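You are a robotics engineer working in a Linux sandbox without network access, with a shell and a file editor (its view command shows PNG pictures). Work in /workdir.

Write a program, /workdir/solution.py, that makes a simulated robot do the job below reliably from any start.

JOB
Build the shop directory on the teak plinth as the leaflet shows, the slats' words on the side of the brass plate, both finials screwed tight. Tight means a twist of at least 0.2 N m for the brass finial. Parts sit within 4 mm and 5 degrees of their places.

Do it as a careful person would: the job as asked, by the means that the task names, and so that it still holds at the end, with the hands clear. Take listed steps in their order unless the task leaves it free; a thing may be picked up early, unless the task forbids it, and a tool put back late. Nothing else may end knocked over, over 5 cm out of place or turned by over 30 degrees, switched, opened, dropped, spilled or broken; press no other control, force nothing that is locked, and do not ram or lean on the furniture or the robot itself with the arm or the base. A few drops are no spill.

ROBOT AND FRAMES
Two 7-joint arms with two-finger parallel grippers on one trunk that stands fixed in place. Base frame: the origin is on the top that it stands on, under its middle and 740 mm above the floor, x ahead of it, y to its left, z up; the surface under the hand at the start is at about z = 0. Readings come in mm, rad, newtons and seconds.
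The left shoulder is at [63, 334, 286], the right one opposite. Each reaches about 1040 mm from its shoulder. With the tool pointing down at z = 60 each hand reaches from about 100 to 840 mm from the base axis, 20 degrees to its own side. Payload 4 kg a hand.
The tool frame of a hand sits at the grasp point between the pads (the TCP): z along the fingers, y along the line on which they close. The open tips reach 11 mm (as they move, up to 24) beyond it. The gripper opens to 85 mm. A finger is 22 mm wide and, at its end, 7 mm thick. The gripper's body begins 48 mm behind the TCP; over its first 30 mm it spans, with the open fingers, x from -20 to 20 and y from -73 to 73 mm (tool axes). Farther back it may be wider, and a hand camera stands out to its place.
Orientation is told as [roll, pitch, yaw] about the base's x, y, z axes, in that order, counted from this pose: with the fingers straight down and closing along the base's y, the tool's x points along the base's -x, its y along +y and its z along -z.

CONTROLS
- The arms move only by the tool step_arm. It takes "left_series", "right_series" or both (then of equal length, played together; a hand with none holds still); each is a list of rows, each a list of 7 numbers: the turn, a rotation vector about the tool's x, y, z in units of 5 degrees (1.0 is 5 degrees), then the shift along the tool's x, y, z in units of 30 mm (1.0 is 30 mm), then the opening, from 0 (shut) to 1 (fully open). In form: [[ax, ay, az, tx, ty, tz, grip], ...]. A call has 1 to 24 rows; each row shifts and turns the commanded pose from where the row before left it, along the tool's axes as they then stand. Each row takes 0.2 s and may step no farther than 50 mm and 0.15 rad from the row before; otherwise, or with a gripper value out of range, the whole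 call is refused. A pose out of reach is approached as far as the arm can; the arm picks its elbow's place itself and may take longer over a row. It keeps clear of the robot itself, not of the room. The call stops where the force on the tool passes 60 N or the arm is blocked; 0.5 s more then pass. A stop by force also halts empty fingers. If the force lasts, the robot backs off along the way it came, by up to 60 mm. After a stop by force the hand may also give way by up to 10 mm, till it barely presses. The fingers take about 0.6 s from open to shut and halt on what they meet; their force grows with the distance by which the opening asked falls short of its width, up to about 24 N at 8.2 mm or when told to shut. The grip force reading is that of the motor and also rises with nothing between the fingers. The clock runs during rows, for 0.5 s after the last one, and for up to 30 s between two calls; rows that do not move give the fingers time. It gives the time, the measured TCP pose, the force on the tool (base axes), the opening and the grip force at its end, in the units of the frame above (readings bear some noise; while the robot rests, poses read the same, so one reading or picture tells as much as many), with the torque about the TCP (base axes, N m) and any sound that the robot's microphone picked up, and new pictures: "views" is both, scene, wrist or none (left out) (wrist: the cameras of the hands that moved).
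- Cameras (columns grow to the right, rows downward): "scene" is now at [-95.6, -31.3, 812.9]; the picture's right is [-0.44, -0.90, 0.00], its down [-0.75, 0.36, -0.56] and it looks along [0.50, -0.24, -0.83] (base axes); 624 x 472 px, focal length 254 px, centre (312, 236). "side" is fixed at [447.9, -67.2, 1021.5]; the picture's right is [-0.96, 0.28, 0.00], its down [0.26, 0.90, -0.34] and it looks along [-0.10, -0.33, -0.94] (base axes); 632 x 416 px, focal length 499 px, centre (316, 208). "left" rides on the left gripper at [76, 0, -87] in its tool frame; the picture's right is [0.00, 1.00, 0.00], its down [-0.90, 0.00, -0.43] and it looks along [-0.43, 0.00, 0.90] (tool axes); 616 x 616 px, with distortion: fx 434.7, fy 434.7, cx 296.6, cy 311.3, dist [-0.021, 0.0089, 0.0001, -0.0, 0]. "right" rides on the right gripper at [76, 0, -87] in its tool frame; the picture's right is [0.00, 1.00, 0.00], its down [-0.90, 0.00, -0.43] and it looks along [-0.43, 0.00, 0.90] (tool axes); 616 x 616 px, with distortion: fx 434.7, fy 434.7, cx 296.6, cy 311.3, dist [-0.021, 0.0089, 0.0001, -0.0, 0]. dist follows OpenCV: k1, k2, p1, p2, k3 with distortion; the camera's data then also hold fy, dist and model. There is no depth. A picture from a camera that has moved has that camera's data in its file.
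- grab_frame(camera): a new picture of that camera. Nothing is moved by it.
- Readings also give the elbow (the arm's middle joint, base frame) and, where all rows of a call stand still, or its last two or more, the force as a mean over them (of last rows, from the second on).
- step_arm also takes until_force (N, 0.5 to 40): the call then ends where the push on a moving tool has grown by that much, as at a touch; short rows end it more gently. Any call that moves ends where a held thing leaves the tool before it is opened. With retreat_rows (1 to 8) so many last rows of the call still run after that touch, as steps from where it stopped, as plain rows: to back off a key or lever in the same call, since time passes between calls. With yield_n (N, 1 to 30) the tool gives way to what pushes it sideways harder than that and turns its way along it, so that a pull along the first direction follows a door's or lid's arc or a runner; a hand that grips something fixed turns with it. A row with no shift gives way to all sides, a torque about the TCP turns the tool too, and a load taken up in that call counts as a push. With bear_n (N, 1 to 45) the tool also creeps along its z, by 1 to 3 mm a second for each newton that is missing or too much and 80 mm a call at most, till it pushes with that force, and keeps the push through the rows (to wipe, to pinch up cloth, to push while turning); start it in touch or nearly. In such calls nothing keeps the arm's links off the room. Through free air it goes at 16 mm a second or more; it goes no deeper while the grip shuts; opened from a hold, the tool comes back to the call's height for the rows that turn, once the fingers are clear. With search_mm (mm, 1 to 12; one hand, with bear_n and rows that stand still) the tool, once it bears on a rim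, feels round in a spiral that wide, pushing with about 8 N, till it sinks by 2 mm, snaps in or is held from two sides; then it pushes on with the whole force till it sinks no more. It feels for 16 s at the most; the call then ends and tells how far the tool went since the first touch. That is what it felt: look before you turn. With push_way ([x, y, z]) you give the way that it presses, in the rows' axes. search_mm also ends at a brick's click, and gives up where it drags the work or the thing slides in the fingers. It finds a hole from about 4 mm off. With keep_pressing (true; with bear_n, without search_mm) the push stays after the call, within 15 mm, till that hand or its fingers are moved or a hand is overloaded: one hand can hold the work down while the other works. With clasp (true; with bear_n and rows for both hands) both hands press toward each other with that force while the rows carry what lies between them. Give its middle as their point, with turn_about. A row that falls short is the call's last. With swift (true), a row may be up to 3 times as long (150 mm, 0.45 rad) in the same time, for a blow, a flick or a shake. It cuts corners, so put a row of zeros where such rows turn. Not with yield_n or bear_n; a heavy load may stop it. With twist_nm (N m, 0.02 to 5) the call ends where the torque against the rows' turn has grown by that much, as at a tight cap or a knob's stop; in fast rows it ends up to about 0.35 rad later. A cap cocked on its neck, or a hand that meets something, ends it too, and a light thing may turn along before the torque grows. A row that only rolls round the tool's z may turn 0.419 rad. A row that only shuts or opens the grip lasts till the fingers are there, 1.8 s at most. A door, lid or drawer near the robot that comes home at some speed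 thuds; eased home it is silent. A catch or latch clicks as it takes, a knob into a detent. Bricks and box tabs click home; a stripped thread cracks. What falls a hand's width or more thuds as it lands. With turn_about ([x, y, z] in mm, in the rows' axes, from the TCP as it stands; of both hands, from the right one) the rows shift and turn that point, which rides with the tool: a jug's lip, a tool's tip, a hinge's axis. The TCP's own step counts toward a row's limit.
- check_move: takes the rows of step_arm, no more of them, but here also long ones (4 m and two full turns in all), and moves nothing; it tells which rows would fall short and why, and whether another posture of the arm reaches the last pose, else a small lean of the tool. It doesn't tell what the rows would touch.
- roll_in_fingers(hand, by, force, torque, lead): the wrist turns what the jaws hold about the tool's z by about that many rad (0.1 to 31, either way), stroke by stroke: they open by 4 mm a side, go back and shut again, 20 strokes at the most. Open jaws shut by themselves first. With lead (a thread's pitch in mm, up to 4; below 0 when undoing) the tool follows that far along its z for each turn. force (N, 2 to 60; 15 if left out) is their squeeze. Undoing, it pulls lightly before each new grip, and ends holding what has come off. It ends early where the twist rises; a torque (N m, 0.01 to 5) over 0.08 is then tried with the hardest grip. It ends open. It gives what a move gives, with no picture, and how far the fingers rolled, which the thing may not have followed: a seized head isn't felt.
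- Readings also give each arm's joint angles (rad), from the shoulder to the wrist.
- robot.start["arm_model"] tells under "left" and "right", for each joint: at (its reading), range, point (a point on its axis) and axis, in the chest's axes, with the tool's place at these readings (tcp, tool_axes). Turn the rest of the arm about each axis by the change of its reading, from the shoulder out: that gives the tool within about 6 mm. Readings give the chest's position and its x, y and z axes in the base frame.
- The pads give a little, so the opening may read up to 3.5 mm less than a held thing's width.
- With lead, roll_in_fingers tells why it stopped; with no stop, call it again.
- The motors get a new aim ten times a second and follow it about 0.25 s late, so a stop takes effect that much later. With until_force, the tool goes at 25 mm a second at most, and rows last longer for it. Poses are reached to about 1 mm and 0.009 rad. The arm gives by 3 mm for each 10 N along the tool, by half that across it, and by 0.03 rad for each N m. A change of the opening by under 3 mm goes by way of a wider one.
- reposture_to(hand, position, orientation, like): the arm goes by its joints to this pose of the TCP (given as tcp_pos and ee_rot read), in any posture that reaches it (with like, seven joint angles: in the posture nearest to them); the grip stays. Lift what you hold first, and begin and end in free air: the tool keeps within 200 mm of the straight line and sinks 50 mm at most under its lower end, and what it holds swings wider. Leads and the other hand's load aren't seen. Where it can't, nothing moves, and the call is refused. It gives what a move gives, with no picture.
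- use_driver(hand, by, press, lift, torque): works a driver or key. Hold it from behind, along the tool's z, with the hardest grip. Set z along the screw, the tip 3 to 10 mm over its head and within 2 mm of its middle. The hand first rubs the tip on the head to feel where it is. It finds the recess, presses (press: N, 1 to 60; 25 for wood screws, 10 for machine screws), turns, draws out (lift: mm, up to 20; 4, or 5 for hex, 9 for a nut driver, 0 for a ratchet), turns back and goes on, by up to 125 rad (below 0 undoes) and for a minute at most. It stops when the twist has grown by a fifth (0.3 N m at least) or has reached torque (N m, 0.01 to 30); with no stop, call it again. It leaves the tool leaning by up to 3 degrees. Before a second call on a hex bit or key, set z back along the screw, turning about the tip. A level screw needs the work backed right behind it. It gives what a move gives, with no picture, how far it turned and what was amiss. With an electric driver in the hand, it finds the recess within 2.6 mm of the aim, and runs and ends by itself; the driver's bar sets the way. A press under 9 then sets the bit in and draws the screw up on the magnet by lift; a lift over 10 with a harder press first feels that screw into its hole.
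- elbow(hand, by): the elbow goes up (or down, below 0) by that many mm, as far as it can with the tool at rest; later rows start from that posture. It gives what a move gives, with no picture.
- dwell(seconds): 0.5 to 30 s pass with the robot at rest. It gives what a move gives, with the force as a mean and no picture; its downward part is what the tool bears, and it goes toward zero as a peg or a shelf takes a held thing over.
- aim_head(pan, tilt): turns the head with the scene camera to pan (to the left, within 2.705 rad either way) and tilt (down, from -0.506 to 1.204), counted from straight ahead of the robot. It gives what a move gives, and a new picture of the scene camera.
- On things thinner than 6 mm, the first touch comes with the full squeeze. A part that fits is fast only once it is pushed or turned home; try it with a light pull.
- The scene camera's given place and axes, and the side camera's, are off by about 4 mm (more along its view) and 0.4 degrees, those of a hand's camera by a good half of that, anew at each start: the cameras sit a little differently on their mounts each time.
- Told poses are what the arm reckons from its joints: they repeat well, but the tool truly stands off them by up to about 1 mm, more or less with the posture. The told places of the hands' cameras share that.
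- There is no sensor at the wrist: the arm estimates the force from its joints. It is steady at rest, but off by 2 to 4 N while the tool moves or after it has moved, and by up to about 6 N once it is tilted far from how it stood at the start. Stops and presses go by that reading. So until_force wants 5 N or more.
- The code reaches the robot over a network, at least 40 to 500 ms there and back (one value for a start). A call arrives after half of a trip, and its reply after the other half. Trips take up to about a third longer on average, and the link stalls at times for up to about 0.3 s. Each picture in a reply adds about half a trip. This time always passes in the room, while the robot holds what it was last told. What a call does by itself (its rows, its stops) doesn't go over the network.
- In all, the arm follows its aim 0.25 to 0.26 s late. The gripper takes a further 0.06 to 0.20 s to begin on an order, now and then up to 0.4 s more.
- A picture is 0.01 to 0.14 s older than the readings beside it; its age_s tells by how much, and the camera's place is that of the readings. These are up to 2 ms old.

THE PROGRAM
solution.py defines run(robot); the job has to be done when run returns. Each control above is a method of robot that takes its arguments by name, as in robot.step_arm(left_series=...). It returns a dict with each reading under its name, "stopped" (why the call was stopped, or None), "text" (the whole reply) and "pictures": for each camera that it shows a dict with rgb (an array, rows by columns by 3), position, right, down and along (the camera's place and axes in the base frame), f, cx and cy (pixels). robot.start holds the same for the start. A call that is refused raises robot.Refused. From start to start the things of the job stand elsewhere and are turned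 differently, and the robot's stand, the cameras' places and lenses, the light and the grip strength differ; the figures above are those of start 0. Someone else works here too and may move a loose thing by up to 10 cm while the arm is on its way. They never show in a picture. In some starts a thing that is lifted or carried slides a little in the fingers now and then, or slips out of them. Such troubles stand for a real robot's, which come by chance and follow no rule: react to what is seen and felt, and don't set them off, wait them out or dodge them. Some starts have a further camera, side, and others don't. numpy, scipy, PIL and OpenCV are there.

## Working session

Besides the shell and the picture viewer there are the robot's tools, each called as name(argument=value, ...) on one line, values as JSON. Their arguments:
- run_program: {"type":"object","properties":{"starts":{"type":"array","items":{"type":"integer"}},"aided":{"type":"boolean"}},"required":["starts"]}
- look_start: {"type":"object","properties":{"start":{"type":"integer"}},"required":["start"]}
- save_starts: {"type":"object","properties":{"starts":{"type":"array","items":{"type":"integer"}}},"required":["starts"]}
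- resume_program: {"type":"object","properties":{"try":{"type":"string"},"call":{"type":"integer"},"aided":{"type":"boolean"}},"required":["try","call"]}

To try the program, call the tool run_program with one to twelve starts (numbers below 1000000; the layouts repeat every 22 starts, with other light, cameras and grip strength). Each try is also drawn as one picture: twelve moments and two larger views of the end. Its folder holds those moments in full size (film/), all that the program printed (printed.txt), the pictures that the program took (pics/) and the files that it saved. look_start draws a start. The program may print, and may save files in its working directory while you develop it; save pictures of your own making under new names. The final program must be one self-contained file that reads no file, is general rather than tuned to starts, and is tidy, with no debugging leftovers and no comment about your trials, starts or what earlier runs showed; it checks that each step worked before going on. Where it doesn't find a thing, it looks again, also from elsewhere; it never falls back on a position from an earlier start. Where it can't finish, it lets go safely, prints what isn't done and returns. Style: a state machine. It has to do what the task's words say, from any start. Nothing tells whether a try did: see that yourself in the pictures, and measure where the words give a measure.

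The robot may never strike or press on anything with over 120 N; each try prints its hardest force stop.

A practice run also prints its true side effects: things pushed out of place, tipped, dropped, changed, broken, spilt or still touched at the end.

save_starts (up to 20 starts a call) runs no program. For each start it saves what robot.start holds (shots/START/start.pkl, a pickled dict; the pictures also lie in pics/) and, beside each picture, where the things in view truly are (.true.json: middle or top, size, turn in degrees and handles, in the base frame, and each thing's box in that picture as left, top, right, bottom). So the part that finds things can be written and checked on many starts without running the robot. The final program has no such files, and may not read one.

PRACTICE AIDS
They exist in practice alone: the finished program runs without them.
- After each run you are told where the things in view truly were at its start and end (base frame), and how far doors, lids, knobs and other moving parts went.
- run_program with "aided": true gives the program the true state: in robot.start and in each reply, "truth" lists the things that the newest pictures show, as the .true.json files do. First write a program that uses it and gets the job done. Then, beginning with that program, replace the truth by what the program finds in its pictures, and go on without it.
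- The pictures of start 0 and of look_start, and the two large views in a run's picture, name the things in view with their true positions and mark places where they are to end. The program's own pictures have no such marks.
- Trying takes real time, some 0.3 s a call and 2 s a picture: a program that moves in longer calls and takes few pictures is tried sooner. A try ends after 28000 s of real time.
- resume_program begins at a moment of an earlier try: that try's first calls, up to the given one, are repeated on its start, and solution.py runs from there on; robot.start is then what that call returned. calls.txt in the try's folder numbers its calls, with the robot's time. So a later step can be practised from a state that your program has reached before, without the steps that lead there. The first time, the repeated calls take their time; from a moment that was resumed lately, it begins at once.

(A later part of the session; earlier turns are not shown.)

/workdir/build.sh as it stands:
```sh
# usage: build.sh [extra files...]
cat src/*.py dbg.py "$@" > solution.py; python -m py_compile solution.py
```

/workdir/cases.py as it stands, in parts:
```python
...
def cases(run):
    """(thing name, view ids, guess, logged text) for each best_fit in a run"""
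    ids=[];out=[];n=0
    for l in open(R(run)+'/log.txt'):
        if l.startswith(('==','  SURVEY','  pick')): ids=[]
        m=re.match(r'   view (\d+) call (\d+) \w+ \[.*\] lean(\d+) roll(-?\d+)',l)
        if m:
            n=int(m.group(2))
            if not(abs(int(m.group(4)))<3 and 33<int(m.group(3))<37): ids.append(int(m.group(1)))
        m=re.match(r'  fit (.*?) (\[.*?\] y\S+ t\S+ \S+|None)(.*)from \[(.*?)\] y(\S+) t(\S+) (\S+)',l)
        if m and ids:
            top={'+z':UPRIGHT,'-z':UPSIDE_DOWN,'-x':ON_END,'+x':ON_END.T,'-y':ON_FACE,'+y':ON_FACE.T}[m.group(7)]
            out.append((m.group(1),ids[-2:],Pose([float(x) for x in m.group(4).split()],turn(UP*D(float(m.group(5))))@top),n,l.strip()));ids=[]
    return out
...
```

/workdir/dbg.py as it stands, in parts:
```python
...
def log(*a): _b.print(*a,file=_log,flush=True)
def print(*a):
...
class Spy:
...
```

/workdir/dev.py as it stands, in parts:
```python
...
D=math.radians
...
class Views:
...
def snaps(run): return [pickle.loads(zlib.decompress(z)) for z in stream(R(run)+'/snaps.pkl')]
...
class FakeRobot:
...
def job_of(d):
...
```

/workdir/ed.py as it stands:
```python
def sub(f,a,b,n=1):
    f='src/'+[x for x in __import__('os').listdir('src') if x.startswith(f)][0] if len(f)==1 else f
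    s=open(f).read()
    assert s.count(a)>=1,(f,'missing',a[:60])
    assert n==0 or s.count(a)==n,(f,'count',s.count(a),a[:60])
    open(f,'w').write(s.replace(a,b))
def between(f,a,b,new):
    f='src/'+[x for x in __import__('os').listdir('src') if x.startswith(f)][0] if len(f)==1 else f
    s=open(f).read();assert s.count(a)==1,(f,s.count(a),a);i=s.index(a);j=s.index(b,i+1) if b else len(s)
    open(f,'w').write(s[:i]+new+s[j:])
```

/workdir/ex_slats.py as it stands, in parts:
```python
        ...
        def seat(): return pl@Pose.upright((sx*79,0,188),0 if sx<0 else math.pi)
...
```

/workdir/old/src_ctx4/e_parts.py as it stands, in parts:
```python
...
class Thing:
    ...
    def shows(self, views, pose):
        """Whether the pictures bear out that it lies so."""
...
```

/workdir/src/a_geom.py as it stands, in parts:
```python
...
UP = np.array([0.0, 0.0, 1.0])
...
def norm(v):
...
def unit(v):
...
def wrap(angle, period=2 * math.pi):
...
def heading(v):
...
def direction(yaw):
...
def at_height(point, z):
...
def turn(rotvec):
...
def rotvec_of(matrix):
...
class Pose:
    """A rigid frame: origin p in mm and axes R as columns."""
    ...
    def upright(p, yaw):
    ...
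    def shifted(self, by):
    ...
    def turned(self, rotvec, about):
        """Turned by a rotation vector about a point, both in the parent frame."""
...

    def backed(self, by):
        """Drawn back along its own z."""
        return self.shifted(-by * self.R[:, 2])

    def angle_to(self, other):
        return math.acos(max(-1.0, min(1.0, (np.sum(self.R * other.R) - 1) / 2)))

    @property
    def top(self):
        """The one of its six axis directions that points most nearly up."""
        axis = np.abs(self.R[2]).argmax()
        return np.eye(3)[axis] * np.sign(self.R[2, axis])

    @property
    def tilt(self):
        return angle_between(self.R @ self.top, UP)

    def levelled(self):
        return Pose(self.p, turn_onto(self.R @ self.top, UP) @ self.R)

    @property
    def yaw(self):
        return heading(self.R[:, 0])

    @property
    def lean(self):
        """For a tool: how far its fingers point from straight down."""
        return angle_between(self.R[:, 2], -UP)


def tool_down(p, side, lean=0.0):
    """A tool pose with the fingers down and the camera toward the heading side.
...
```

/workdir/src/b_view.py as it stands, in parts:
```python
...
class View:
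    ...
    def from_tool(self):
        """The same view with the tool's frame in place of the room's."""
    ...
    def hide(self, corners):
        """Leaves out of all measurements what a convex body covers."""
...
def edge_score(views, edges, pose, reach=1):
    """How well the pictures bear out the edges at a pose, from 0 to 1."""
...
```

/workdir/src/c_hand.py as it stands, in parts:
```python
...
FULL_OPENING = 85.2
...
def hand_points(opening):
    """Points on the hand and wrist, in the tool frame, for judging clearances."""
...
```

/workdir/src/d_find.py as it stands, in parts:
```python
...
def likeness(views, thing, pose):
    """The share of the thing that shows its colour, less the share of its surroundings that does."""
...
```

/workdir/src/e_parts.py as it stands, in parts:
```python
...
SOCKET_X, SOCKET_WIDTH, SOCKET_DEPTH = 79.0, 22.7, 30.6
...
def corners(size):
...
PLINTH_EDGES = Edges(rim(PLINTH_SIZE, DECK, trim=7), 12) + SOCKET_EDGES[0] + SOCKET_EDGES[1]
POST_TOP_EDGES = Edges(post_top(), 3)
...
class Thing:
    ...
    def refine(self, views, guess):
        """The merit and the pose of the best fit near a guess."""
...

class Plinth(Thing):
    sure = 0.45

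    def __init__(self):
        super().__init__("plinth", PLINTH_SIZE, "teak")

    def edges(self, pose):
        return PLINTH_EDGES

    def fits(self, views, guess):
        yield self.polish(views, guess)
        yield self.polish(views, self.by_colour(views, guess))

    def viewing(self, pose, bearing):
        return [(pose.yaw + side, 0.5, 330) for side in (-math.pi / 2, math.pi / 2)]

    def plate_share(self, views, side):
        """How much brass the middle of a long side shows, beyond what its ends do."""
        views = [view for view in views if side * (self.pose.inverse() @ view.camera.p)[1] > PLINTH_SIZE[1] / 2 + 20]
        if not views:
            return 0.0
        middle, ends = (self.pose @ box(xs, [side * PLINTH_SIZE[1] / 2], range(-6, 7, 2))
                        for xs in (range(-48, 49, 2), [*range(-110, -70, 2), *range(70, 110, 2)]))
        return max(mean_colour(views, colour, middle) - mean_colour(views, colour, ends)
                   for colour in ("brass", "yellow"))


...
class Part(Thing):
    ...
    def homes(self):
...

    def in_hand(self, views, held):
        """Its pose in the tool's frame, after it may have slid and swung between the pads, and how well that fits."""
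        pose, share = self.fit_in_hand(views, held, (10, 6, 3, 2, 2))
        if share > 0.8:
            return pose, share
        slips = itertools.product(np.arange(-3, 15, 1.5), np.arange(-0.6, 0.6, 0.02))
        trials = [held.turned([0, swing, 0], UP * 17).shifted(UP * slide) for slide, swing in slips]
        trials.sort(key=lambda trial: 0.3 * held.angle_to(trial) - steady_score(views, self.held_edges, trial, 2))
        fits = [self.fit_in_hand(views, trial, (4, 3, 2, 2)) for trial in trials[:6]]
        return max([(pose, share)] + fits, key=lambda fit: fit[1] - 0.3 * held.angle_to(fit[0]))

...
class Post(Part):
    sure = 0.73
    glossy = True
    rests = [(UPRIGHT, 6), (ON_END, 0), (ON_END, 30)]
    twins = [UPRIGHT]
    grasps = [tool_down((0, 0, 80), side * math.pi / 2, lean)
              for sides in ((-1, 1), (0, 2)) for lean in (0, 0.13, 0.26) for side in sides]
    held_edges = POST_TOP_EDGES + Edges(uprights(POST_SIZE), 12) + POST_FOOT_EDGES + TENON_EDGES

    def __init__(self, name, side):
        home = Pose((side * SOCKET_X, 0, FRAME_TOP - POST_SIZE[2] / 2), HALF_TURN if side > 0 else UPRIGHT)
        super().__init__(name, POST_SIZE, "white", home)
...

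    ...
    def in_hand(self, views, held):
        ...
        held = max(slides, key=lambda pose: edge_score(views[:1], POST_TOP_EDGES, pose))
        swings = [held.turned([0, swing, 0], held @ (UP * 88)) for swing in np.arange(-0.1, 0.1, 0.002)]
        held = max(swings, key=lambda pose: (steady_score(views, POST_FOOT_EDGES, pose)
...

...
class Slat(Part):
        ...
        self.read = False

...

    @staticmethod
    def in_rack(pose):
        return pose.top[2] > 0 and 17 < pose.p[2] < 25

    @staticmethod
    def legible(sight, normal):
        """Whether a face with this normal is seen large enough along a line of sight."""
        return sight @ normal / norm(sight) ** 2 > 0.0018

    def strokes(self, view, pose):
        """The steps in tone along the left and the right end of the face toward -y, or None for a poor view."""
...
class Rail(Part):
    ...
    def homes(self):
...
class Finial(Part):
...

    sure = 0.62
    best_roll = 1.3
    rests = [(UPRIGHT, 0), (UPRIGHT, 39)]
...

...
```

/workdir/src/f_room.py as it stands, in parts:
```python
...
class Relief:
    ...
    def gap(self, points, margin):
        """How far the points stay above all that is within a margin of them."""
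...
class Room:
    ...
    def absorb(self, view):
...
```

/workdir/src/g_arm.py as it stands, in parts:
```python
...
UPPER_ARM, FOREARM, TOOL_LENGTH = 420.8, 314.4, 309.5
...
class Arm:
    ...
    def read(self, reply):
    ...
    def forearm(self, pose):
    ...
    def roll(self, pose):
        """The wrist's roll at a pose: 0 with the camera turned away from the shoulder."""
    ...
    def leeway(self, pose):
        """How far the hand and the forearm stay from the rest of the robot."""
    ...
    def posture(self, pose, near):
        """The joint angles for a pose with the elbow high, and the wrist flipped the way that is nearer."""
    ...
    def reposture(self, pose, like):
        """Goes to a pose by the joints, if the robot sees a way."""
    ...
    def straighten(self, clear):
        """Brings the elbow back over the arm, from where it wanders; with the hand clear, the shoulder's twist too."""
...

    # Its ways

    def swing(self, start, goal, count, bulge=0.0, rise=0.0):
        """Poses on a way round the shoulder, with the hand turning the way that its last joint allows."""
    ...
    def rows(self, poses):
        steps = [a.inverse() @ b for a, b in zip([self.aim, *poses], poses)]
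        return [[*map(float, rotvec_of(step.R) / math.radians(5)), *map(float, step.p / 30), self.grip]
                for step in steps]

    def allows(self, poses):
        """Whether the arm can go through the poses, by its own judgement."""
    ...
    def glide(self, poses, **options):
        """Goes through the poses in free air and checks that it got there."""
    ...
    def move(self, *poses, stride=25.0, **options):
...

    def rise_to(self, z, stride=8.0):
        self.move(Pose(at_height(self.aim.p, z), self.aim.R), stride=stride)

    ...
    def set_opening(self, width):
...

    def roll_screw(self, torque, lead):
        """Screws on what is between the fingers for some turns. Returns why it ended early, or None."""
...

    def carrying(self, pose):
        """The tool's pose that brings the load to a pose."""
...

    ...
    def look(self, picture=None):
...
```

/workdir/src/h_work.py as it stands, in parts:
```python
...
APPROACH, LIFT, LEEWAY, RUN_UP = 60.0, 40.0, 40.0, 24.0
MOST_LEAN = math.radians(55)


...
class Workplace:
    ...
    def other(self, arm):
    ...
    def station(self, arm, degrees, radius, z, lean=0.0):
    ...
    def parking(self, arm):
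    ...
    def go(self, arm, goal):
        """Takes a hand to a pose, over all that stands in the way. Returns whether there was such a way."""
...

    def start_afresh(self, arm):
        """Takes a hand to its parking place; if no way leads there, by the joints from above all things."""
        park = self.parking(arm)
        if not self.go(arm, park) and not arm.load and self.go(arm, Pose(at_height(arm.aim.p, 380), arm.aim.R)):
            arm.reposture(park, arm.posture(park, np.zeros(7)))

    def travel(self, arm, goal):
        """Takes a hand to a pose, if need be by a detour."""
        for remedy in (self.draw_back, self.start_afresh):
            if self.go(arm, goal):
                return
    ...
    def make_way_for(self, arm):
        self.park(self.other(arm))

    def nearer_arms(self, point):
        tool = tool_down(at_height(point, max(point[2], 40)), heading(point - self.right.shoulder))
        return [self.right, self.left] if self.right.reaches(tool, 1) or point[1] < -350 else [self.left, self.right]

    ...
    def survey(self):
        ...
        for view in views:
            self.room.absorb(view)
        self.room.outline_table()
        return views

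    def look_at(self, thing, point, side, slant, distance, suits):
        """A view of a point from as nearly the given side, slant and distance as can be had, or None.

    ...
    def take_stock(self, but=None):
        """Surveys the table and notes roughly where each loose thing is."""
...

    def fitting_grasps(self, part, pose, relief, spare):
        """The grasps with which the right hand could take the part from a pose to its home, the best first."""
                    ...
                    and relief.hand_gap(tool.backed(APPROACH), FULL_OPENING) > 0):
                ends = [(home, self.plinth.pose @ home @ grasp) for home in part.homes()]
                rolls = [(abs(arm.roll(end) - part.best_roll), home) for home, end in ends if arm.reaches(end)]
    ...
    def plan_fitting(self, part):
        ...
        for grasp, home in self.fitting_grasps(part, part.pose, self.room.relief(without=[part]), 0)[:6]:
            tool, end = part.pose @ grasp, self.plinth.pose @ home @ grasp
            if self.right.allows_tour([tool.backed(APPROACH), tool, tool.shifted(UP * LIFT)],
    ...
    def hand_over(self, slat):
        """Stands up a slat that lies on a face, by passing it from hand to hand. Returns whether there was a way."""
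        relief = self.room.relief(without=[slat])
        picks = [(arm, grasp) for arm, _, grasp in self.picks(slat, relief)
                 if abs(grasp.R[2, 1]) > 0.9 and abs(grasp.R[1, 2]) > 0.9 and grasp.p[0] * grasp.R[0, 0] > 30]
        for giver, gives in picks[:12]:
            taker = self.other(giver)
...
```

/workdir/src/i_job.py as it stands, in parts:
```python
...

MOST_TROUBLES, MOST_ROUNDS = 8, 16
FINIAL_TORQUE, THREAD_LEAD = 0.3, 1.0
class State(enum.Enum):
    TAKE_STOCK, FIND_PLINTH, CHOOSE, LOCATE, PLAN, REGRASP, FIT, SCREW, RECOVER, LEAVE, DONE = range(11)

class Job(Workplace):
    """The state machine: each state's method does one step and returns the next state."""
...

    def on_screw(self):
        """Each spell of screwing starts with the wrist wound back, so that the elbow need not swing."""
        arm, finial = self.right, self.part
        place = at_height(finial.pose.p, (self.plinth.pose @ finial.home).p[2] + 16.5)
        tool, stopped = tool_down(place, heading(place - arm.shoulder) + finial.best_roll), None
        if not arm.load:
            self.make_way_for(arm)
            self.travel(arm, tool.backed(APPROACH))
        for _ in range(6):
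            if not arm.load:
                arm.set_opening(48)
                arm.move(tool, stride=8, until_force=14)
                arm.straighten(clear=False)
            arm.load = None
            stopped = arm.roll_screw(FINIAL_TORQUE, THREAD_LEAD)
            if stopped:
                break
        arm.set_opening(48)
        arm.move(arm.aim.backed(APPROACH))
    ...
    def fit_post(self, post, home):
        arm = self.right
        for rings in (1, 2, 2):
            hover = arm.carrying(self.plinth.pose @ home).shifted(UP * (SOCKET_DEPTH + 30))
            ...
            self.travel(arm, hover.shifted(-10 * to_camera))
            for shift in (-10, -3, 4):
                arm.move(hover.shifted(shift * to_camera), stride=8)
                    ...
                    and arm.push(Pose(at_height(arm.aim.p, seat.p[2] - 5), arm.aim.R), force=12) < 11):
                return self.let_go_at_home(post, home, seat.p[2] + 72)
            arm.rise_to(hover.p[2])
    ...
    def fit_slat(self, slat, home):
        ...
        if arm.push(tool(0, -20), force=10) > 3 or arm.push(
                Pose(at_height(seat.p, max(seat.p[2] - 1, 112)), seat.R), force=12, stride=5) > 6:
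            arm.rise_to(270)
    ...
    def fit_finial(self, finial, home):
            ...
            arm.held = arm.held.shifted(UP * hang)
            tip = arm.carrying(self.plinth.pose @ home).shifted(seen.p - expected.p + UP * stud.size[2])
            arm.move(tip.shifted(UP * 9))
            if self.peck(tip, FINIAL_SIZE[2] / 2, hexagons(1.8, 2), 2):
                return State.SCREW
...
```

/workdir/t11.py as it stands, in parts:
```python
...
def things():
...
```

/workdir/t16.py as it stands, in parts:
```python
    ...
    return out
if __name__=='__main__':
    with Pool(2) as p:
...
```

```bash
cd /workdir && cp -r src old/src_022b 2>/dev/null; python - <<'P'
from ed import *
# 1 screw
between('g','    def roll_screw(self','    def carrying','''    def roll_screw(self, by, torque, lead):
        """Screws on what is between the fingers, and leaves them open. Returns why it ended early, or None."""
        stopped = self.read(self.robot.roll_in_fingers(hand=self.side, by=by, force=15, torque=torque, lead=lead))
        self.aim, self.grip = self.pose, self.opening / FULL_OPENING
        return stopped

''')
sub('g','''    def rise_to(self, z''','''    def roll_to(self, goal):
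        """Turns the hand on the spot, the way that its last joint allows."""
        angles = np.linspace(self.roll(self.aim) - self.roll(goal), 0, 15)
        self.glide([goal.turned(UP * angle, goal.p) for angle in angles])

    def rise_to(self, z''')
sub('g','''        return [[*map(float, rotvec_of(step.R) / math.radians(5)), *map(float, step.p / 30), self.grip]
                for step in steps]''','''        return [np.round([*rotvec_of(step.R) / math.radians(5), *step.p / 30, self.grip], 6).tolist() for step in steps]''')
between('i','    def on_screw(self','        arm.set_opening(48)\n        arm.move(arm.aim.backed','''    def on_screw(self):
        """Each stroke starts with the wrist wound back, so that the elbow need not swing."""
        arm, finial = self.right, self.part
        place = at_height(finial.pose.p, (self.plinth.pose @ finial.home).p[2] + 16.5)
        tool, stopped = tool_down(place, heading(place - arm.shoulder) + finial.best_roll), None
        if not arm.load:
            self.make_way_for(arm)
            arm.set_opening(48)
            self.travel(arm, tool.backed(APPROACH))
            arm.move(tool, stride=8, until_force=14)
        arm.load = None
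        for _ in range(MOST_STROKES):
            stopped = arm.roll_screw(arm.roll(arm.pose) + finial.best_roll, FINIAL_TORQUE, THREAD_LEAD)
            if stopped:
                break
            arm.roll_to(tool)
            arm.straighten(clear=False)
''')
sub('i','MOST_TROUBLES, MOST_ROUNDS = 8, 16','MOST_TROUBLES, MOST_ROUNDS, MOST_STROKES = 8, 16, 15')
sub('e','best_roll = 1.3','best_roll = 1.8')
sub('i','stopped = arm.roll_screw(arm.roll(arm.pose) + finial.best_roll, FINIAL_TORQUE, THREAD_LEAD)','stopped = arm.roll_screw(max(0.5, arm.roll(arm.pose) + finial.best_roll), FINIAL_TORQUE, THREAD_LEAD)')
# 2 bias
sub('i','''            tip = arm.carrying(self.plinth.pose @ home).shifted(seen.p - expected.p + UP * stud.size[2])
''','''            tip = arm.carrying(self.plinth.pose @ home).shifted(seen.p - expected.p + UP * stud.size[2])
            tip = tip.shifted(-0.9 * tip.R[:, 0])
''')
# 3 lowest tool
sub('h','''    def fitting_grasps(self''','''    def fitting_end(self, part, grasp, home):
        """The tool's pose at which the part is let go: a slat drops the last of the way down its grooves."""
        end = self.plinth.pose @ home @ grasp
        return Pose(at_height(end.p, max(end.p[2], LOWEST_TOOL)), end.R)

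    def fitting_grasps(self''')
sub('h','def fitting_end(self, part, grasp, home)','def fitting_end(self, grasp, home)')
sub('h','ends = [(home, self.plinth.pose @ home @ grasp) for home in part.homes()]','ends = [(home, self.fitting_end(grasp, home)) for home in part.homes()]')
sub('h','tool, end = part.pose @ grasp, self.plinth.pose @ home @ grasp','tool, end = part.pose @ grasp, self.fitting_end(grasp, home)')
sub('h','MOST_LEAN = math.radians(55)','MOST_LEAN = math.radians(55)\nLOWEST_TOOL = 112.0')
sub('i','max(seat.p[2] - 1, 112)','max(seat.p[2] - 1, LOWEST_TOOL)')
# 5 post slide
sub('e','grasps = [tool_down((0, 0, 80), side','grasps = [tool_down((0, 0, 74), side')
between('e','''    def in_hand(self, views, held):
        """Its head tells''','        swings = [held','''    @staticmethod
    def slid(view, held):
        """Its pose in the tool's frame, moved along it to where its head shows."""
        slides = [held.shifted(slide * held.R[:, 2]) for slide in np.arange(-42, 10, 0.5)]
        return max(slides, key=lambda pose: edge_score([view], POST_TOP_EDGES, pose))

    def in_hand(self, views, held):
        """Its foot is the edge that stays while the background changes."""
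        held = self.slid(views[0], held)
''')
between('i','''        for rings in (1, 2, 2):''','            for shift in (-10','''        self.travel(arm, arm.carrying(self.plinth.pose @ home).shifted(UP * (SOCKET_DEPTH + 50)))
        arm.held = post.slid(arm.look().from_tool(), arm.held)
        for rings in (1, 2, 2):
            hover = arm.carrying(self.plinth.pose @ home).shifted(UP * (SOCKET_DEPTH + 30))
            to_camera, views = unit(at_height(hover.R[:, 0], 0)), []
''')
sub('i','seat.p[2] + 72)','seat.p[2] + 78)')
P
grep -n "fit plinth" runs/022*/log.txt | grep -v "m0\.[6-9]" | cut -c1-220; grep -n -B6 "fit plinth" runs/022_start30/log.txt | grep view | tail -8
```

```text
runs/022_start0/log.txt:609:  fit plinth [ 333.7 -376.6   19.5] y-39.2 t0.0 +z m0.50 from [ 334.  -376.1   19.5] y-39.2 t0.0 +z TRUE d[ 0.7  0.4 -0.5] y-39 t0
runs/022_start0/log.txt:1071:  fit plinth [ 333.  -376.7   19.5] y-39.3 t0.0 +z m0.49 from [ 333.7 -376.6   19.5] y-39.2 t0.0 +z TRUE d[ 0.   0.3 -0.5] y-39 t0
runs/022_start0/log.txt:1379:  fit plinth [ 333.1 -376.6   19.5] y-39.4 t0.0 +z m0.49 from [ 333.  -376.7   19.5] y-39.3 t0.0 +z TRUE d[ 0.1  0.4 -0.5] y-39 t0
runs/022_start0/log.txt:1687:  fit plinth [ 333.2 -376.6   19.5] y-39.4 t0.0 +z m0.51 from [ 333.1 -376.6   19.5] y-39.4 t0.0 +z TRUE d[ 0.2  0.4 -0.5] y-39 t0
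runs/022_start0/log.txt:1995:  fit plinth [ 333.2 -376.7   19.5] y-39.3 t0.0 +z m0.51 from [ 333.2 -376.6   19.5] y-39.4 t0.0 +z TRUE d[ 0.2  0.3 -0.5] y-39 t0
runs/022_start0/log.txt:2303:  fit plinth [ 333.1 -376.6   19.5] y-39.4 t0.0 +z m0.52 from [ 333.2 -376.7   19.5] y-39.3 t0.0 +z TRUE d[ 0.1  0.4 -0.5] y-39 t0
runs/022_start0/log.txt:2611:  fit plinth [ 333.2 -376.5   19.5] y-39.4 t0.0 +z m0.50 from [ 333.1 -376.6   19.5] y-39.4 t0.0 +z TRUE d[ 0.2  0.5 -0.5] y-39 t0
runs/022_start1/log.txt:874:  fit plinth [  16.1 -611.2   19.5] y91.4 t0.0 +z m0.40 from [ 134.5 -537.3   19.5] y-80.4 t0.0 +z TRUE d[-117.9  -74.2   -0.5] y-80 t0
runs/022_start1/log.txt:967:  fit plinth [ 144.6 -598.1   19.5] y99.6 t0.0 +z m0.36 from [  16.1 -611.2   19.5] y91.4 t0.0 +z TRUE d[ 10.6 -61.1  -0.5] y-80 t0
runs/022_start1/log.txt:1174:  fit plinth [  -8.5 -561.3   19.5] y99.5 t0.0 +z m0.43 from [ 159.5 -536.1   19.5] y95.6 t0.0 +z TRUE d[-142.5  -24.3   -0.5] y-80 t0
runs/022_start1/log.txt:1182:  fit plinth [ 135.7 -548.2   19.5] y99.8 t0.0 +z m0.46 from [  -8.5 -561.3   19.5] y99.5 t0.0 +z TRUE d[  1.7 -11.2  -0.5] y-80 t0
runs/022_start1/log.txt:1190:  fit plinth [ 134.8 -538.3   19.5] y100.0 t0.0 +z m0.48 from [ 135.7 -548.2   19.5] y99.8 t0.0 +z TRUE d[ 0.8 -1.3 -0.5] y-80 t0
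runs/022_start1/log.txt:1387:  fit plinth [  14.7 -607.4   19.5] y91.5 t0.0 +z m0.39 from [ 134.8 -538.3   19.5] y-80.0 t0.0 +z TRUE d[-119.3  -70.4   -0.5] y-80 t0
runs/022_start1/log.txt:1480:  fit plinth [ 143.7 -593.7   19.5] y99.5 t0.0 +z m0.37 from [  14.7 -607.4   19.5] y91.5 t0.0 +z TRUE d[  9.7 -56.7  -0.5] y-80 t0
runs/022_start1/log.txt:1687:  fit plinth [  -8.  -555.6   19.5] y99.4 t0.0 +z m0.42 from [ 160.5 -539.7   19.5] y91.8 t0.0 +z TRUE d[-142.   -18.6   -0.5] y-80 t0
runs/022_start1/log.txt:1694:  fit plinth [ 134.2 -538.6   19.5] y99.8 t0.0 +z m0.48 from [  -8.  -555.6   19.5] y99.4 t0.0 +z TRUE d[ 0.2 -1.6 -0.5] y-80 t0
runs/022_start1/log.txt:1702:  fit plinth [ 135.4 -538.    19.5] y99.6 t0.0 +z m0.49 from [ 134.2 -538.6   19.5] y99.8 t0.0 +z TRUE d[ 1.4 -1.  -0.5] y-80 t0
runs/022_start1/log.txt:1932:  fit plinth [ 134.4 -537.1   19.5] y-80.4 t0.0 +z m0.53 from [ 135.4 -538.    19.5] y-80.4 t0.0 +z TRUE d[ 0.4  0.9 -0.5] y-80 t0
runs/022_start11/log.txt:735:  fit plinth [ 373.7 -333.1   19.5] y-56.7 t0.0 +z m0.53 from [ 372.8 -331.2   19.5] y-57.0 t0.0 +z TRUE d[ 2.7 -0.1 -0.5] y-56 t0
runs/022_start11/log.txt:768:  fit plinth [ 374.  -332.7   19.5] y-56.7 t0.0 +z m0.56 from [ 373.7 -333.1   19.5] y-56.7 t0.0 +z TRUE d[ 3.   0.3 -0.5] y-56 t0
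runs/022_start11/log.txt:1067:  fit plinth [ 372.1 -330.    19.5] y123.3 t0.0 +z m0.51 from [ 372.3 -329.7   19.5] y125.0 t0.0 +z TRUE d[ 1.1  3.  -0.5] y-56 t0
runs/022_start11/log.txt:1308:  fit plinth [ 372.  -331.    19.5] y123.0 t0.0 +z m0.52 from [ 372.  -330.4   19.5] y124.0 t0.0 +z TRUE d[ 1.   2.  -0.5] y-56 t0
runs/022_start2/log.txt:980:  fit plinth [ 321.8 -376.4   19.5] y154.3 t0.0 +z m0.49 from [ 208.1 -366.6   19.5] y30.4 t0.0 +z TRUE d[ 0.8  0.6 -0.5] y-26 t0
runs/022_start2/log.txt:987:  fit plinth [ 321.6 -376.4   19.5] y154.4 t0.0 +z m0.49 from [ 321.8 -376.4   19.5] y154.3 t0.0 +z TRUE d[ 0.6  0.6 -0.5] y-26 t0
runs/022_start2/log.txt:1325:  fit plinth [ 321.9 -376.7   19.5] y-25.7 t0.0 +z m0.49 from [ 321.6 -376.4   19.5] y-25.6 t0.0 +z TRUE d[ 0.9  0.3 -0.5] y-26 t0
runs/022_start2/log.txt:1589:  fit plinth [ 321.6 -376.5   19.5] y-25.8 t0.0 +z m0.49 from [ 321.9 -376.7   19.5] y-25.7 t0.0 +z TRUE d[ 0.6  0.5 -0.5] y-26 t0
runs/022_start21/log.txt:933:  fit plinth [ 326.  -342.4   19.5] y137.2 t0.0 +z m0.53 from [ 325.3 -345.7   19.5] y138.4 t0.0 +z TRUE d[ 0.   3.6 -0.5] y-42 t0
runs/022_start21/log.txt:1180:  fit plinth [ 326.1 -342.6   19.5] y137.2 t0.0 +z m0.53 from [ 325.2 -346.5   19.5] y138.5 t0.0 +z TRUE d[ 0.1  3.4 -0.5] y-42 t0
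runs/022_start28/log.txt:859:  fit plinth [ 289.9 -363.6   19.5] y-57.0 t0.0 +z m0.51 from [ 289.3 -364.4   19.5] y-56.8 t0.0 +z TRUE d[-0.1  1.4 -0.5] y-57 t0
runs/022_start28/log.txt:1184:  fit plinth [ 289.8 -364.2   19.5] y-57.0 t0.0 +z m0.54 from [ 289.9 -363.6   19.5] y-57.0 t0.0 +z TRUE d[-0.2  0.8 -0.5] y-57 t0
runs/022_start28/log.txt:1495:  fit plinth [ 289.6 -364.    19.5] y-57.0 t0.0 +z m0.52 from [ 289.8 -364.2   19.5] y-57.0 t0.0 +z TRUE d[-0.4  1.  -0.5] y-57 t0
runs/022_start30/log.txt:584:  fit plinth [ 354.3 -376.2   19.5] y-38.2 t0.0 +z m0.56 from [ 354.6 -376.2   19.5] y-38.0 t0.0 +z TRUE d[ 0.3  0.8 -0.5] y-38 t0
runs/022_start30/log.txt:739:  fit plinth [ 354.4 -376.3   19.5] y-38.3 t0.0 +z m0.53 from [ 354.3 -376.2   19.5] y-38.2 t0.0 +z TRUE d[ 0.4  0.7 -0.5] y-38 t0
runs/022_start30/log.txt:860:  fit plinth [ 354.2 -376.6   19.5] y-38.2 t0.0 +z m0.55 from [ 354.4 -376.3   19.5] y-38.3 t0.0 +z TRUE d[ 0.2  0.4 -0.5] y-38 t0
runs/022_start30/log.txt:974:  fit plinth [ 354.1 -376.5   19.5] y-38.1 t0.0 +z m0.55 from [ 354.2 -376.6   19.5] y-38.2 t0.0 +z TRUE d[ 0.1  0.5 -0.5] y-38 t0
runs/022_start30/log.txt:1041:  fit plinth [ 353.9 -376.7   19.5] y-38.1 t0.0 +z m0.56 from [ 354.1 -376.5   19.5] y-38.1 t0.0 +z TRUE d[-0.1  0.3 -0.5] y-38 t0
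runs/022_start30/log.txt:1108:  fit plinth [ 354.1 -376.6   19.5] y-38.1 t0.0 +z m0.56 from [ 353.9 -376.7   19.5] y-38.1 t0.0 +z TRUE d[ 0.1  0.4 -0.5] y-38 t0
runs/022_start30/log.txt:1175:  fit plinth [ 354.1 -376.7   19.5] y-38.1 t0.0 +z m0.56 from [ 354.1 -376.6   19.5] y-38.1 t0.0 +z TRUE d[ 0.1  0.3 -0.5] y-38 t0
runs/022_start30/log.txt:1242:  fit plinth [ 353.7 -377.1   19.5] y-38.5 t0.0 +z m0.56 from [ 354.1 -376.7   19.5] y-38.1 t0.0 +z TRUE d[-0.3 -0.1 -0.5] y-38 t0
runs/022_start30/log.txt:1310:  fit plinth [ 354.1 -376.5   19.5] y-38.2 t0.0 +z m0.55 from [ 353.7 -377.1   19.5] y-38.5 t0.0 +z TRUE d[ 0.1  0.5 -0.5] y-38 t0
runs/022_start30/log.txt:1386:  fit plinth [ 354.  -376.5   19.5] y-38.1 t0.0 +z m0.55 from [ 354.1 -376.5   19.5] y-38.2 t0.0 +z TRUE d[ 0.   0.5 -0.5] y-38 t0
runs/022_start30/log.txt:1453:  fit plinth [ 354.  -376.5   19.5] y-38.1 t0.0 +z m0.55 from [ 354.  -376.5   19.5] y-38.1 t0.0 +z TRUE d[ 0.   0.5 -0.5] y-38 t0
runs/022_start37/log.txt:938:  fit plinth [ 328.  -297.9   19.5] y155.9 t0.0 +z m0.58 from [ 326.4 -301.8   19.5] y155.6 t0.0 +z TRUE d[ 1.   0.1 -0.5] y-24 t0
runs/022_start37/log.txt:1185:  fit plinth [ 327.2 -297.9   19.5] y156.0 t0.0 +z m0.57 from [ 326.6 -301.6   19.5] y155.6 t0.0 +z TRUE d[ 0.2  0.1 -0.5] y-24 t0
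runs/022_start43/log.txt:1243:  fit plinth [ 326.7 -345.8   19.5] y137.4 t0.0 +z m0.55 from [ 325.7 -345.8   19.5] y137.9 t0.0 +z TRUE d[ 0.7  0.2 -0.5] y-42 t0
runs/022_start43/log.txt:1491:  fit plinth [ 326.  -346.2   19.5] y137.6 t0.0 +z m0.54 from [ 326.3 -346.    19.5] y137.6 t0.0 +z TRUE d[ 0.  -0.2 -0.5] y-42 t0
runs/022_start5/log.txt:912:  fit plinth [ 380.4 -386.4   19.5] y119.9 t0.0 +z m0.56 from [ 381.9 -386.3   19.5] y120.4 t0.0 +z TRUE d[-0.6  0.6 -0.5] y-60 t0
runs/022_start5/log.txt:1149:  fit plinth [ 381.2 -386.9   19.5] y120.0 t0.0 +z m0.56 from [ 381.8 -386.    19.5] y120.1 t0.0 +z TRUE d[ 0.2  0.1 -0.5] y-60 t0
runs/022_start5/log.txt:1470:  fit plinth [ 380.9 -386.4   19.5] y119.9 t0.0 +z m0.56 from [ 381.7 -385.9   19.5] y120.1 t0.0 +z TRUE d[-0.1  0.6 -0.5] y-60 t0
runs/022_start9/log.txt:1002:  fit plinth [ 315.2 -363.    19.5] y-16.1 t0.0 +z m0.51 from [ 315.2 -362.1   19.5] y-15.9 t0.0 +z TRUE d[ 0.2 -0.  -0.5] y-16 t0
runs/022_start9/log.txt:1292:  fit plinth [ 314.  -365.5   19.5] y-15.8 t0.0 +z m0.51 from [ 315.2 -363.    19.5] y-16.1 t0.0 +z TRUE d[-1.  -2.5 -0.5] y-16 t0
runs/022_start9/log.txt:1447:  fit plinth [ 315.2 -363.2   19.5] y-16.1 t0.0 +z m0.51 from [ 314.  -365.5   19.5] y-15.8 t0.0 +z TRUE d[ 0.2 -0.2 -0.5] y-16 t0
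1237-   view 115 call 1124 right [ 311.1 -431.4  234.9] lean9 roll-96
1241-   view 116 call 1131 right [ 375.2 -310.4  234.4] lean9 roll60
1305-   view 117 call 1180 right [ 310.3 -430.2  235.2] lean9 roll-97
1309-   view 118 call 1187 right [ 375.8 -310.7  234.8] lean9 roll59
1381-   view 119 call 1244 right [ 310.7 -430.2  236.4] lean9 roll-96
1385-   view 120 call 1251 right [ 375.4 -310.6  234.3] lean9 roll60
1448-   view 121 call 1299 right [ 310.9 -429.9  235.8] lean9 roll-97
1452-   view 122 call 1306 right [ 375.7 -311.   235.5] lean9 roll60
```

```bash
cd /workdir && cat > t40.py <<'P'
from dev import *
import multiprocessing as mp
def cases(run):
    out=[];ids=[]
    for l in open(run+'/log.txt'):
        if l.startswith('== ') : ids=[];st=l.split()[1]
        m=re.match(r'   view (\d+)',l)
        if m: ids.append(int(m.group(1)))
        if l.startswith('  fit plinth') and st=='FIND_PLINTH':
            m=re.search(r'fit plinth \[(.*?)\] y(\S+) .* m(\S+) from \[(.*?)\] y(\S+) .*TRUE d\[(.*?)\] y(\S+)',l)
            f=lambda s:np.array(s.split(),float)
            if len(ids)<=2: out.append((run,ids[-2:],f(m.group(1))-f(m.group(6)),float(m.group(7)),f(m.group(4)),float(m.group(5))))
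            ids=[0,0,0]
    return out
def one(run):
    V=Views(run[5:]);res=[];n=0
    for run,ids,tp,ty,gp,gy in cases(run):
        vs=V[ids];pl=Plinth();guess=Pose.upright(gp,D(gy))
        job=Job(FakeRobot());fitted=[]
        for p in job.parts:
            P=vs[0].things.get(p.name)
            if P is not None and norm(P.p-(guess@p.home).p)<6 or P is not None and p.name.endswith('post') and norm(P.p-(guess@p.home).p)<6: p.pose=P;fitted.append(p)
        if not fitted: continue
        n+=1
        if n>3: break
        m0,P0=pl.refine(vs,guess)
        vs=V[ids]
        for v in vs:
            for p in fitted: v.hide(p.pose@corners(p.size+4))
        m1,P1=pl.refine(vs,guess)
        res.append('%s %s n%d old m%.2f d%s | new m%.2f e%.2f l%.2f d%s dy%.1f'%(run,ids,len(fitted),m0,(P0.p-tp)[:2],m1,edge_score(vs,PLINTH_EDGES,P1),likeness(vs,pl,P1),(P1.p-tp)[:2],wrap(math.degrees(P1.yaw)-ty,180)))
    return res
if __name__=='__main__':
    with mp.Pool(6) as p:
        for r in p.map(one,sorted(glob.glob('runs/022_start*'))): print('\n'.join(r))
P
python t40.py 2>&1 | grep .
```

```text
runs/022_start0 [78, 79] n9 old m0.50 d[0.68 0.39] | new m0.75 e0.83 l0.58 d[0.84 0.57] dy-0.3
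runs/022_start0 [92] n11 old m0.49 d[0.03 0.33] | new m0.75 e0.83 l0.56 d[0.04 0.3 ] dy-0.4
runs/022_start0 [93] n11 old m0.49 d[0.13 0.39] | new m0.75 e0.83 l0.57 d[0.13 0.39] dy-0.4
runs/022_start1 [88] n9 old m0.39 d[-0.01  0.42] | new m0.69 e0.82 l0.37 d[0.02 0.4 ] dy-0.3
runs/022_start1 [103] n10 old m0.39 d[-0.27  0.08] | new m0.69 e0.82 l0.38 d[-0.27  0.1 ] dy-0.3
runs/022_start1 [124] n11 old m0.53 d[0.36 0.85] | new m0.74 e0.85 l0.49 d[0.35 0.83] dy-0.4
runs/022_start11 [80, 81] n9 old m0.53 d[ 2.69 -0.05] | new m0.73 e0.75 l0.67 d[2.82 0.17] dy-0.9
runs/022_start11 [84, 85] n10 old m0.56 d[3.04 0.33] | new m0.72 e0.75 l0.67 d[ 2.15 -0.19] dy-1.0
runs/022_start14 [28, 29] n2 old m0.62 d[ 0.19 -0.  ] | new m0.77 e0.85 l0.59 d[0.16 0.05] dy-0.4
runs/022_start14 [32, 33] n2 old m0.61 d[0.14 0.06] | new m0.76 e0.83 l0.59 d[0.13 0.11] dy-0.4
runs/022_start14 [36, 37] n2 old m0.60 d[0.33 0.18] | new m0.75 e0.83 l0.59 d[0.31 0.19] dy-0.4
runs/022_start2 [101] n11 old m0.49 d[0.9  0.25] | new m0.83 e0.89 l0.71 d[0.91 0.26] dy0.3
runs/022_start2 [113, 114] n11 old m0.49 d[0.64 0.47] | new m0.73 e0.81 l0.54 d[0.67 0.52] dy0.2
runs/022_start28 [84] n10 old m0.51 d[-0.14  1.41] | new m0.68 e0.72 l0.59 d[-0.19  1.45] dy0.0
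runs/022_start28 [86] n11 old m0.54 d[-0.23  0.77] | new m0.69 e0.73 l0.62 d[-0.24  0.76] dy-0.0
runs/022_start28 [88] n11 old m0.52 d[-0.37  1.05] | new m0.67 e0.71 l0.59 d[-0.4   1.05] dy-0.0
runs/022_start30 [45, 46] n1 old m0.65 d[0.19 0.36] | new m0.74 e0.77 l0.67 d[0.21 0.37] dy-0.2
runs/022_start30 [67, 68] n3 old m0.56 d[0.31 0.77] | new m0.75 e0.76 l0.73 d[0.33 0.79] dy-0.2
runs/022_start30 [83, 84] n4 old m0.53 d[0.39 0.74] | new m0.72 e0.73 l0.70 d[0.45 0.7 ] dy-0.3
runs/022_start9 [91] n11 old m0.51 d[ 0.19 -0.03] | new m0.84 e0.86 l0.79 d[ 0.13 -0.01] dy-0.1
runs/022_start9 [108, 109] n11 old m0.51 d[-0.97 -2.47] | new m0.75 e0.82 l0.60 d[-0.19 -0.62] dy-0.0
runs/022_start9 [112] n11 old m0.50 d[ 0.17 -0.21] | new m0.84 e0.85 l0.79 d[ 0.14 -0.19] dy-0.1
```

```bash
cd /workdir && python - <<'P'
from ed import *
sub('h','''                    self.room.absorb(view)
                    return view
''','''                    self.room.absorb(view)
                    for part in self.parts:
                        if part.fitted and thing is self.plinth:
                            view.hide(part.pose @ corners(part.size + 4))
                    return view
''')
sub('e','''class Plinth(Thing):
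    sure = 0.45''','''class Plinth(Thing):
    sure = 0.5''')
between('h','    def start_afresh(self','    def travel(self','''    def start_afresh(self, arm):
        """Takes a hand to its parking place and an empty arm into its plain posture, if need be by the joints."""
        park, relief = self.parking(arm), self.room.relief()
        if (self.go(arm, park) or self.go(arm, Pose(at_height(arm.aim.p, 380), arm.aim.R))) and not arm.load:
            for pose in map(arm.outstretched, (-1.15, -0.8, -1.6)):
                if arm.tangled and relief.gap(pose @ hand_points(85), 25) > 40 and arm.leeway(pose) > LEEWAY:
                    arm.untangle(pose)
            arm.reposture(park, arm.posture(park, np.zeros(7)))

''')
sub('h','''        self.park(self.other(arm))

''','''        self.park(self.other(arm))
        if arm.tangled and not arm.load:
            self.start_afresh(arm)

''')
sub('h','''        relief = self.room.relief(without=[slat])
        picks = [''','''        relief = self.room.relief(without=[slat])
        for arm in self.arms:
            self.make_way_for(arm)
        picks = [''')
sub('g','''    # Its ways
''','''    @property
    def tangled(self):
        """Whether the shoulder or the wrist has flipped over, which leaves the joints little room."""
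        return abs(self.joints[[2, 4]]).max() > 2.0

    def outstretched(self, bearing):
        """The pose with the upper arm nearly upright and the hand nearly in line with the forearm."""
        pose = tool_down(self.shoulder + UPPER_ARM * unit(UP + 0.04 * direction(bearing)), bearing, 1.0)
        return pose.backed(-FOREARM - TOOL_LENGTH) @ Pose(R=turn([0, -0.05, 0]))

    def untangle(self, outstretched):
        """Turns back the joints that stand in line in an outstretched pose, where that hardly moves the arm."""
        plain, (shoulder, wrist) = self.posture(outstretched, np.zeros(7)), self.joints[[2, 4]]
        self.reposture(outstretched, plain + [shoulder, 0, shoulder, 0, wrist, 0, -wrist])
        self.reposture(outstretched, plain)

    # Its ways
''')
P
cat > t41.py <<'P'
from dev import *
for run in ('022_start30','022_start1','022_start14','022_start9'):
    job=job_of(snaps(run)[3]);rel=job.room.relief()
    for arm in job.arms:
        for b in (-1.15,-0.8,-1.6):
            P=arm.outstretched(b);print(run,arm.side,b,P.p,np.degrees(arm.posture(P,np.zeros(7))).round(),rel.gap(P@hand_points(85),25),arm.leeway(P))
P
python t41.py
```

```text
022_start30 left -1.15 [ 284.52 -160.25  369.37] [ 66.   2.   0. 118.  -0.   6.   0.] 115.08263582767705 190.3735390638558
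022_start30 left -0.8 [440.68 -54.37 369.37] [ 46.   2.   0. 118.   0.   6.  -0.] 65.84110799030628 263.5712129780893
022_start30 left -1.6 [  47.38 -207.28  369.37] [ 92.   2.   0. 118.  -0.   6.   0.] 334.17467112786073 53.339705649048554
022_start30 right -1.15 [ 283.92 -829.45  369.37] [-66.   2.   0. 118.   0.   6.  -0.] -1644.1588920096938 267.9565186104233
022_start30 right -0.8 [ 440.08 -723.57  369.37] [-46.   2.   0. 118.   0.   6.   0.] 341.8411079903063 267.84904155363307
022_start30 right -1.6 [  46.78 -876.48  369.37] [-92.   2.   0. 118.   0.   6.  -0.] -1644.1588920096938 267.5883919203112
022_start1 left -1.15 [ 285.12 -160.55  369.17] [ 66.   2.   0. 118.  -0.   6.   0.] 324.3235686114768 190.78320004004075
022_start1 left -0.8 [441.28 -54.67 369.17] [ 46.   2.   0. 118.   0.   6.  -0.] 211.64110799030635 263.818890326747
022_start1 left -1.6 [  47.98 -207.58  369.17] [ 92.   2.   0. 118.  -0.   6.   0.] 321.64110799030635 53.985377004054854
022_start1 right -1.15 [ 280.92 -829.85  369.17] [-66.   2.   0. 118.   0.   6.  -0.] 138.64110799030635 267.3389588664111
022_start1 right -0.8 [ 437.08 -723.97  369.17] [-46.   2.   0. 118.  -0.   6.   0.] 65.64110799030635 266.7432003014205
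022_start1 right -1.6 [  43.78 -876.88  369.17] [-92.   2.   0. 118.   0.   6.  -0.] 350.61432573188966 267.66731788175304
022_start14 left -1.15 [ 284.32 -160.35  369.07] [ 66.   2.   0. 118.   0.   6.  -0.] 355.54110799030633 190.10014219632683
022_start14 left -0.8 [440.48 -54.47 369.07] [ 46.   2.   0. 118.   0.   6.  -0.] 218.51432573188964 263.3130995437402
022_start14 left -1.6 [  47.18 -207.38  369.07] [ 92.   2.   0. 118.  -0.   6.   0.] 321.54110799030633 53.15750490354489
022_start14 right -1.15 [ 281.12 -830.15  369.07] [-66.   2.   0. 118.   0.   6.  -0.] 132.22356861147676 267.4423779325181
022_start14 right -0.8 [ 437.28 -724.27  369.07] [-46.   2.   0. 118.  -0.   6.   0.] 106.22356861147676 266.8462824045853
022_start14 right -1.6 [  43.98 -877.18  369.07] [-92.   2.   0. 118.   0.   6.  -0.] 335.8746711278608 267.7388750446359
022_start9 left -1.15 [ 284.92 -160.75  369.37] [ 66.   2.   0. 118.  -0.   6.   0.] 65.84110799030628 190.56583153612797
022_start9 left -0.8 [441.08 -54.87 369.37] [ 46.   2.   0. 118.   0.   6.  -0.] 65.84110799030628 263.5683390564247
022_start9 left -1.6 [  47.78 -207.78  369.37] [ 92.   2.   0. 118.  -0.   6.   0.] 340.8143257318896 53.87324803330303
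022_start9 right -1.15 [ 281.22 -830.15  369.37] [-66.   2.   0. 118.   0.   6.  -0.] -1644.1588920096938 267.71770090845115
022_start9 right -0.8 [ 437.38 -724.27  369.37] [-46.   2.   0. 118.   0.   6.   0.] 65.84110799030628 267.13697262395675
022_start9 right -1.6 [  44.08 -877.18  369.37] [-92.   2.   0. 118.   0.   6.  -0.] -1644.1588920096938 267.99137790278047
```

```bash
cd /workdir && cat > ex_tangle.py <<'P'
def _ex(job):
    job.take_stock();job.stock_taken=True
    rng=np.random.default_rng(int(abs(job.room.bound).sum()))
    for arm in job.arms:
      for rep in range(2):
        job.make_way_for(arm)
        rel=job.room.relief()
        P=[p for p in map(arm.outstretched,(-1.15,-0.8,-1.6)) if rel.gap(p@hand_points(85),25)>40][0]
        plain=arm.posture(P,np.zeros(7));arm.reposture(P,plain)
        a,b=[(-2.6,2.6),(0,2.7),(0,-2.7),(2.6,0),(-2.6,0),(2.7,-2.7),(-2.7,-2.7)][rng.integers(7)]
        if abs(plain[0]+a)>3: a=-a
        log('TANGLE',arm.side,a,b)
        Q=P@Pose(R=turn([0,0.1,0]))
        arm.reposture(Q,plain+[a,0,a,0,b,0,-b])
        log('  now',np.degrees(arm.joints).round())
        G=job.station(arm,-65 if arm.side=='left' else -40,420,330,0.1)
        like=arm.posture(G,np.zeros(7))
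        if a: like[0]+=np.sign(a)*math.pi;like[1]*=-1;like[2]=np.sign(a)*3
        if b: like[4]=np.sign(b)*3;like[5]*=-1;like[6]=-np.sign(b)*3
        arm.reposture(G,np.clip(like,-3,3))
        log('  tangled',arm.tangled,np.degrees(arm.joints).round())
        job.make_way_for(arm)
        print('RESULT',arm.side,a,b,arm.tangled,np.degrees(arm.joints).round())
    return State.DONE
def run(robot):
    global SPY,JOB
    SPY=Spy(robot);JOB=Job(SPY);JOB.state=''
    try: _ex(JOB)
    except Exception: log(traceback.format_exc());_b.print(traceback.format_exc()[-600:])
P
sh build.sh ex_tangle.py
```

```text
(no output)
```

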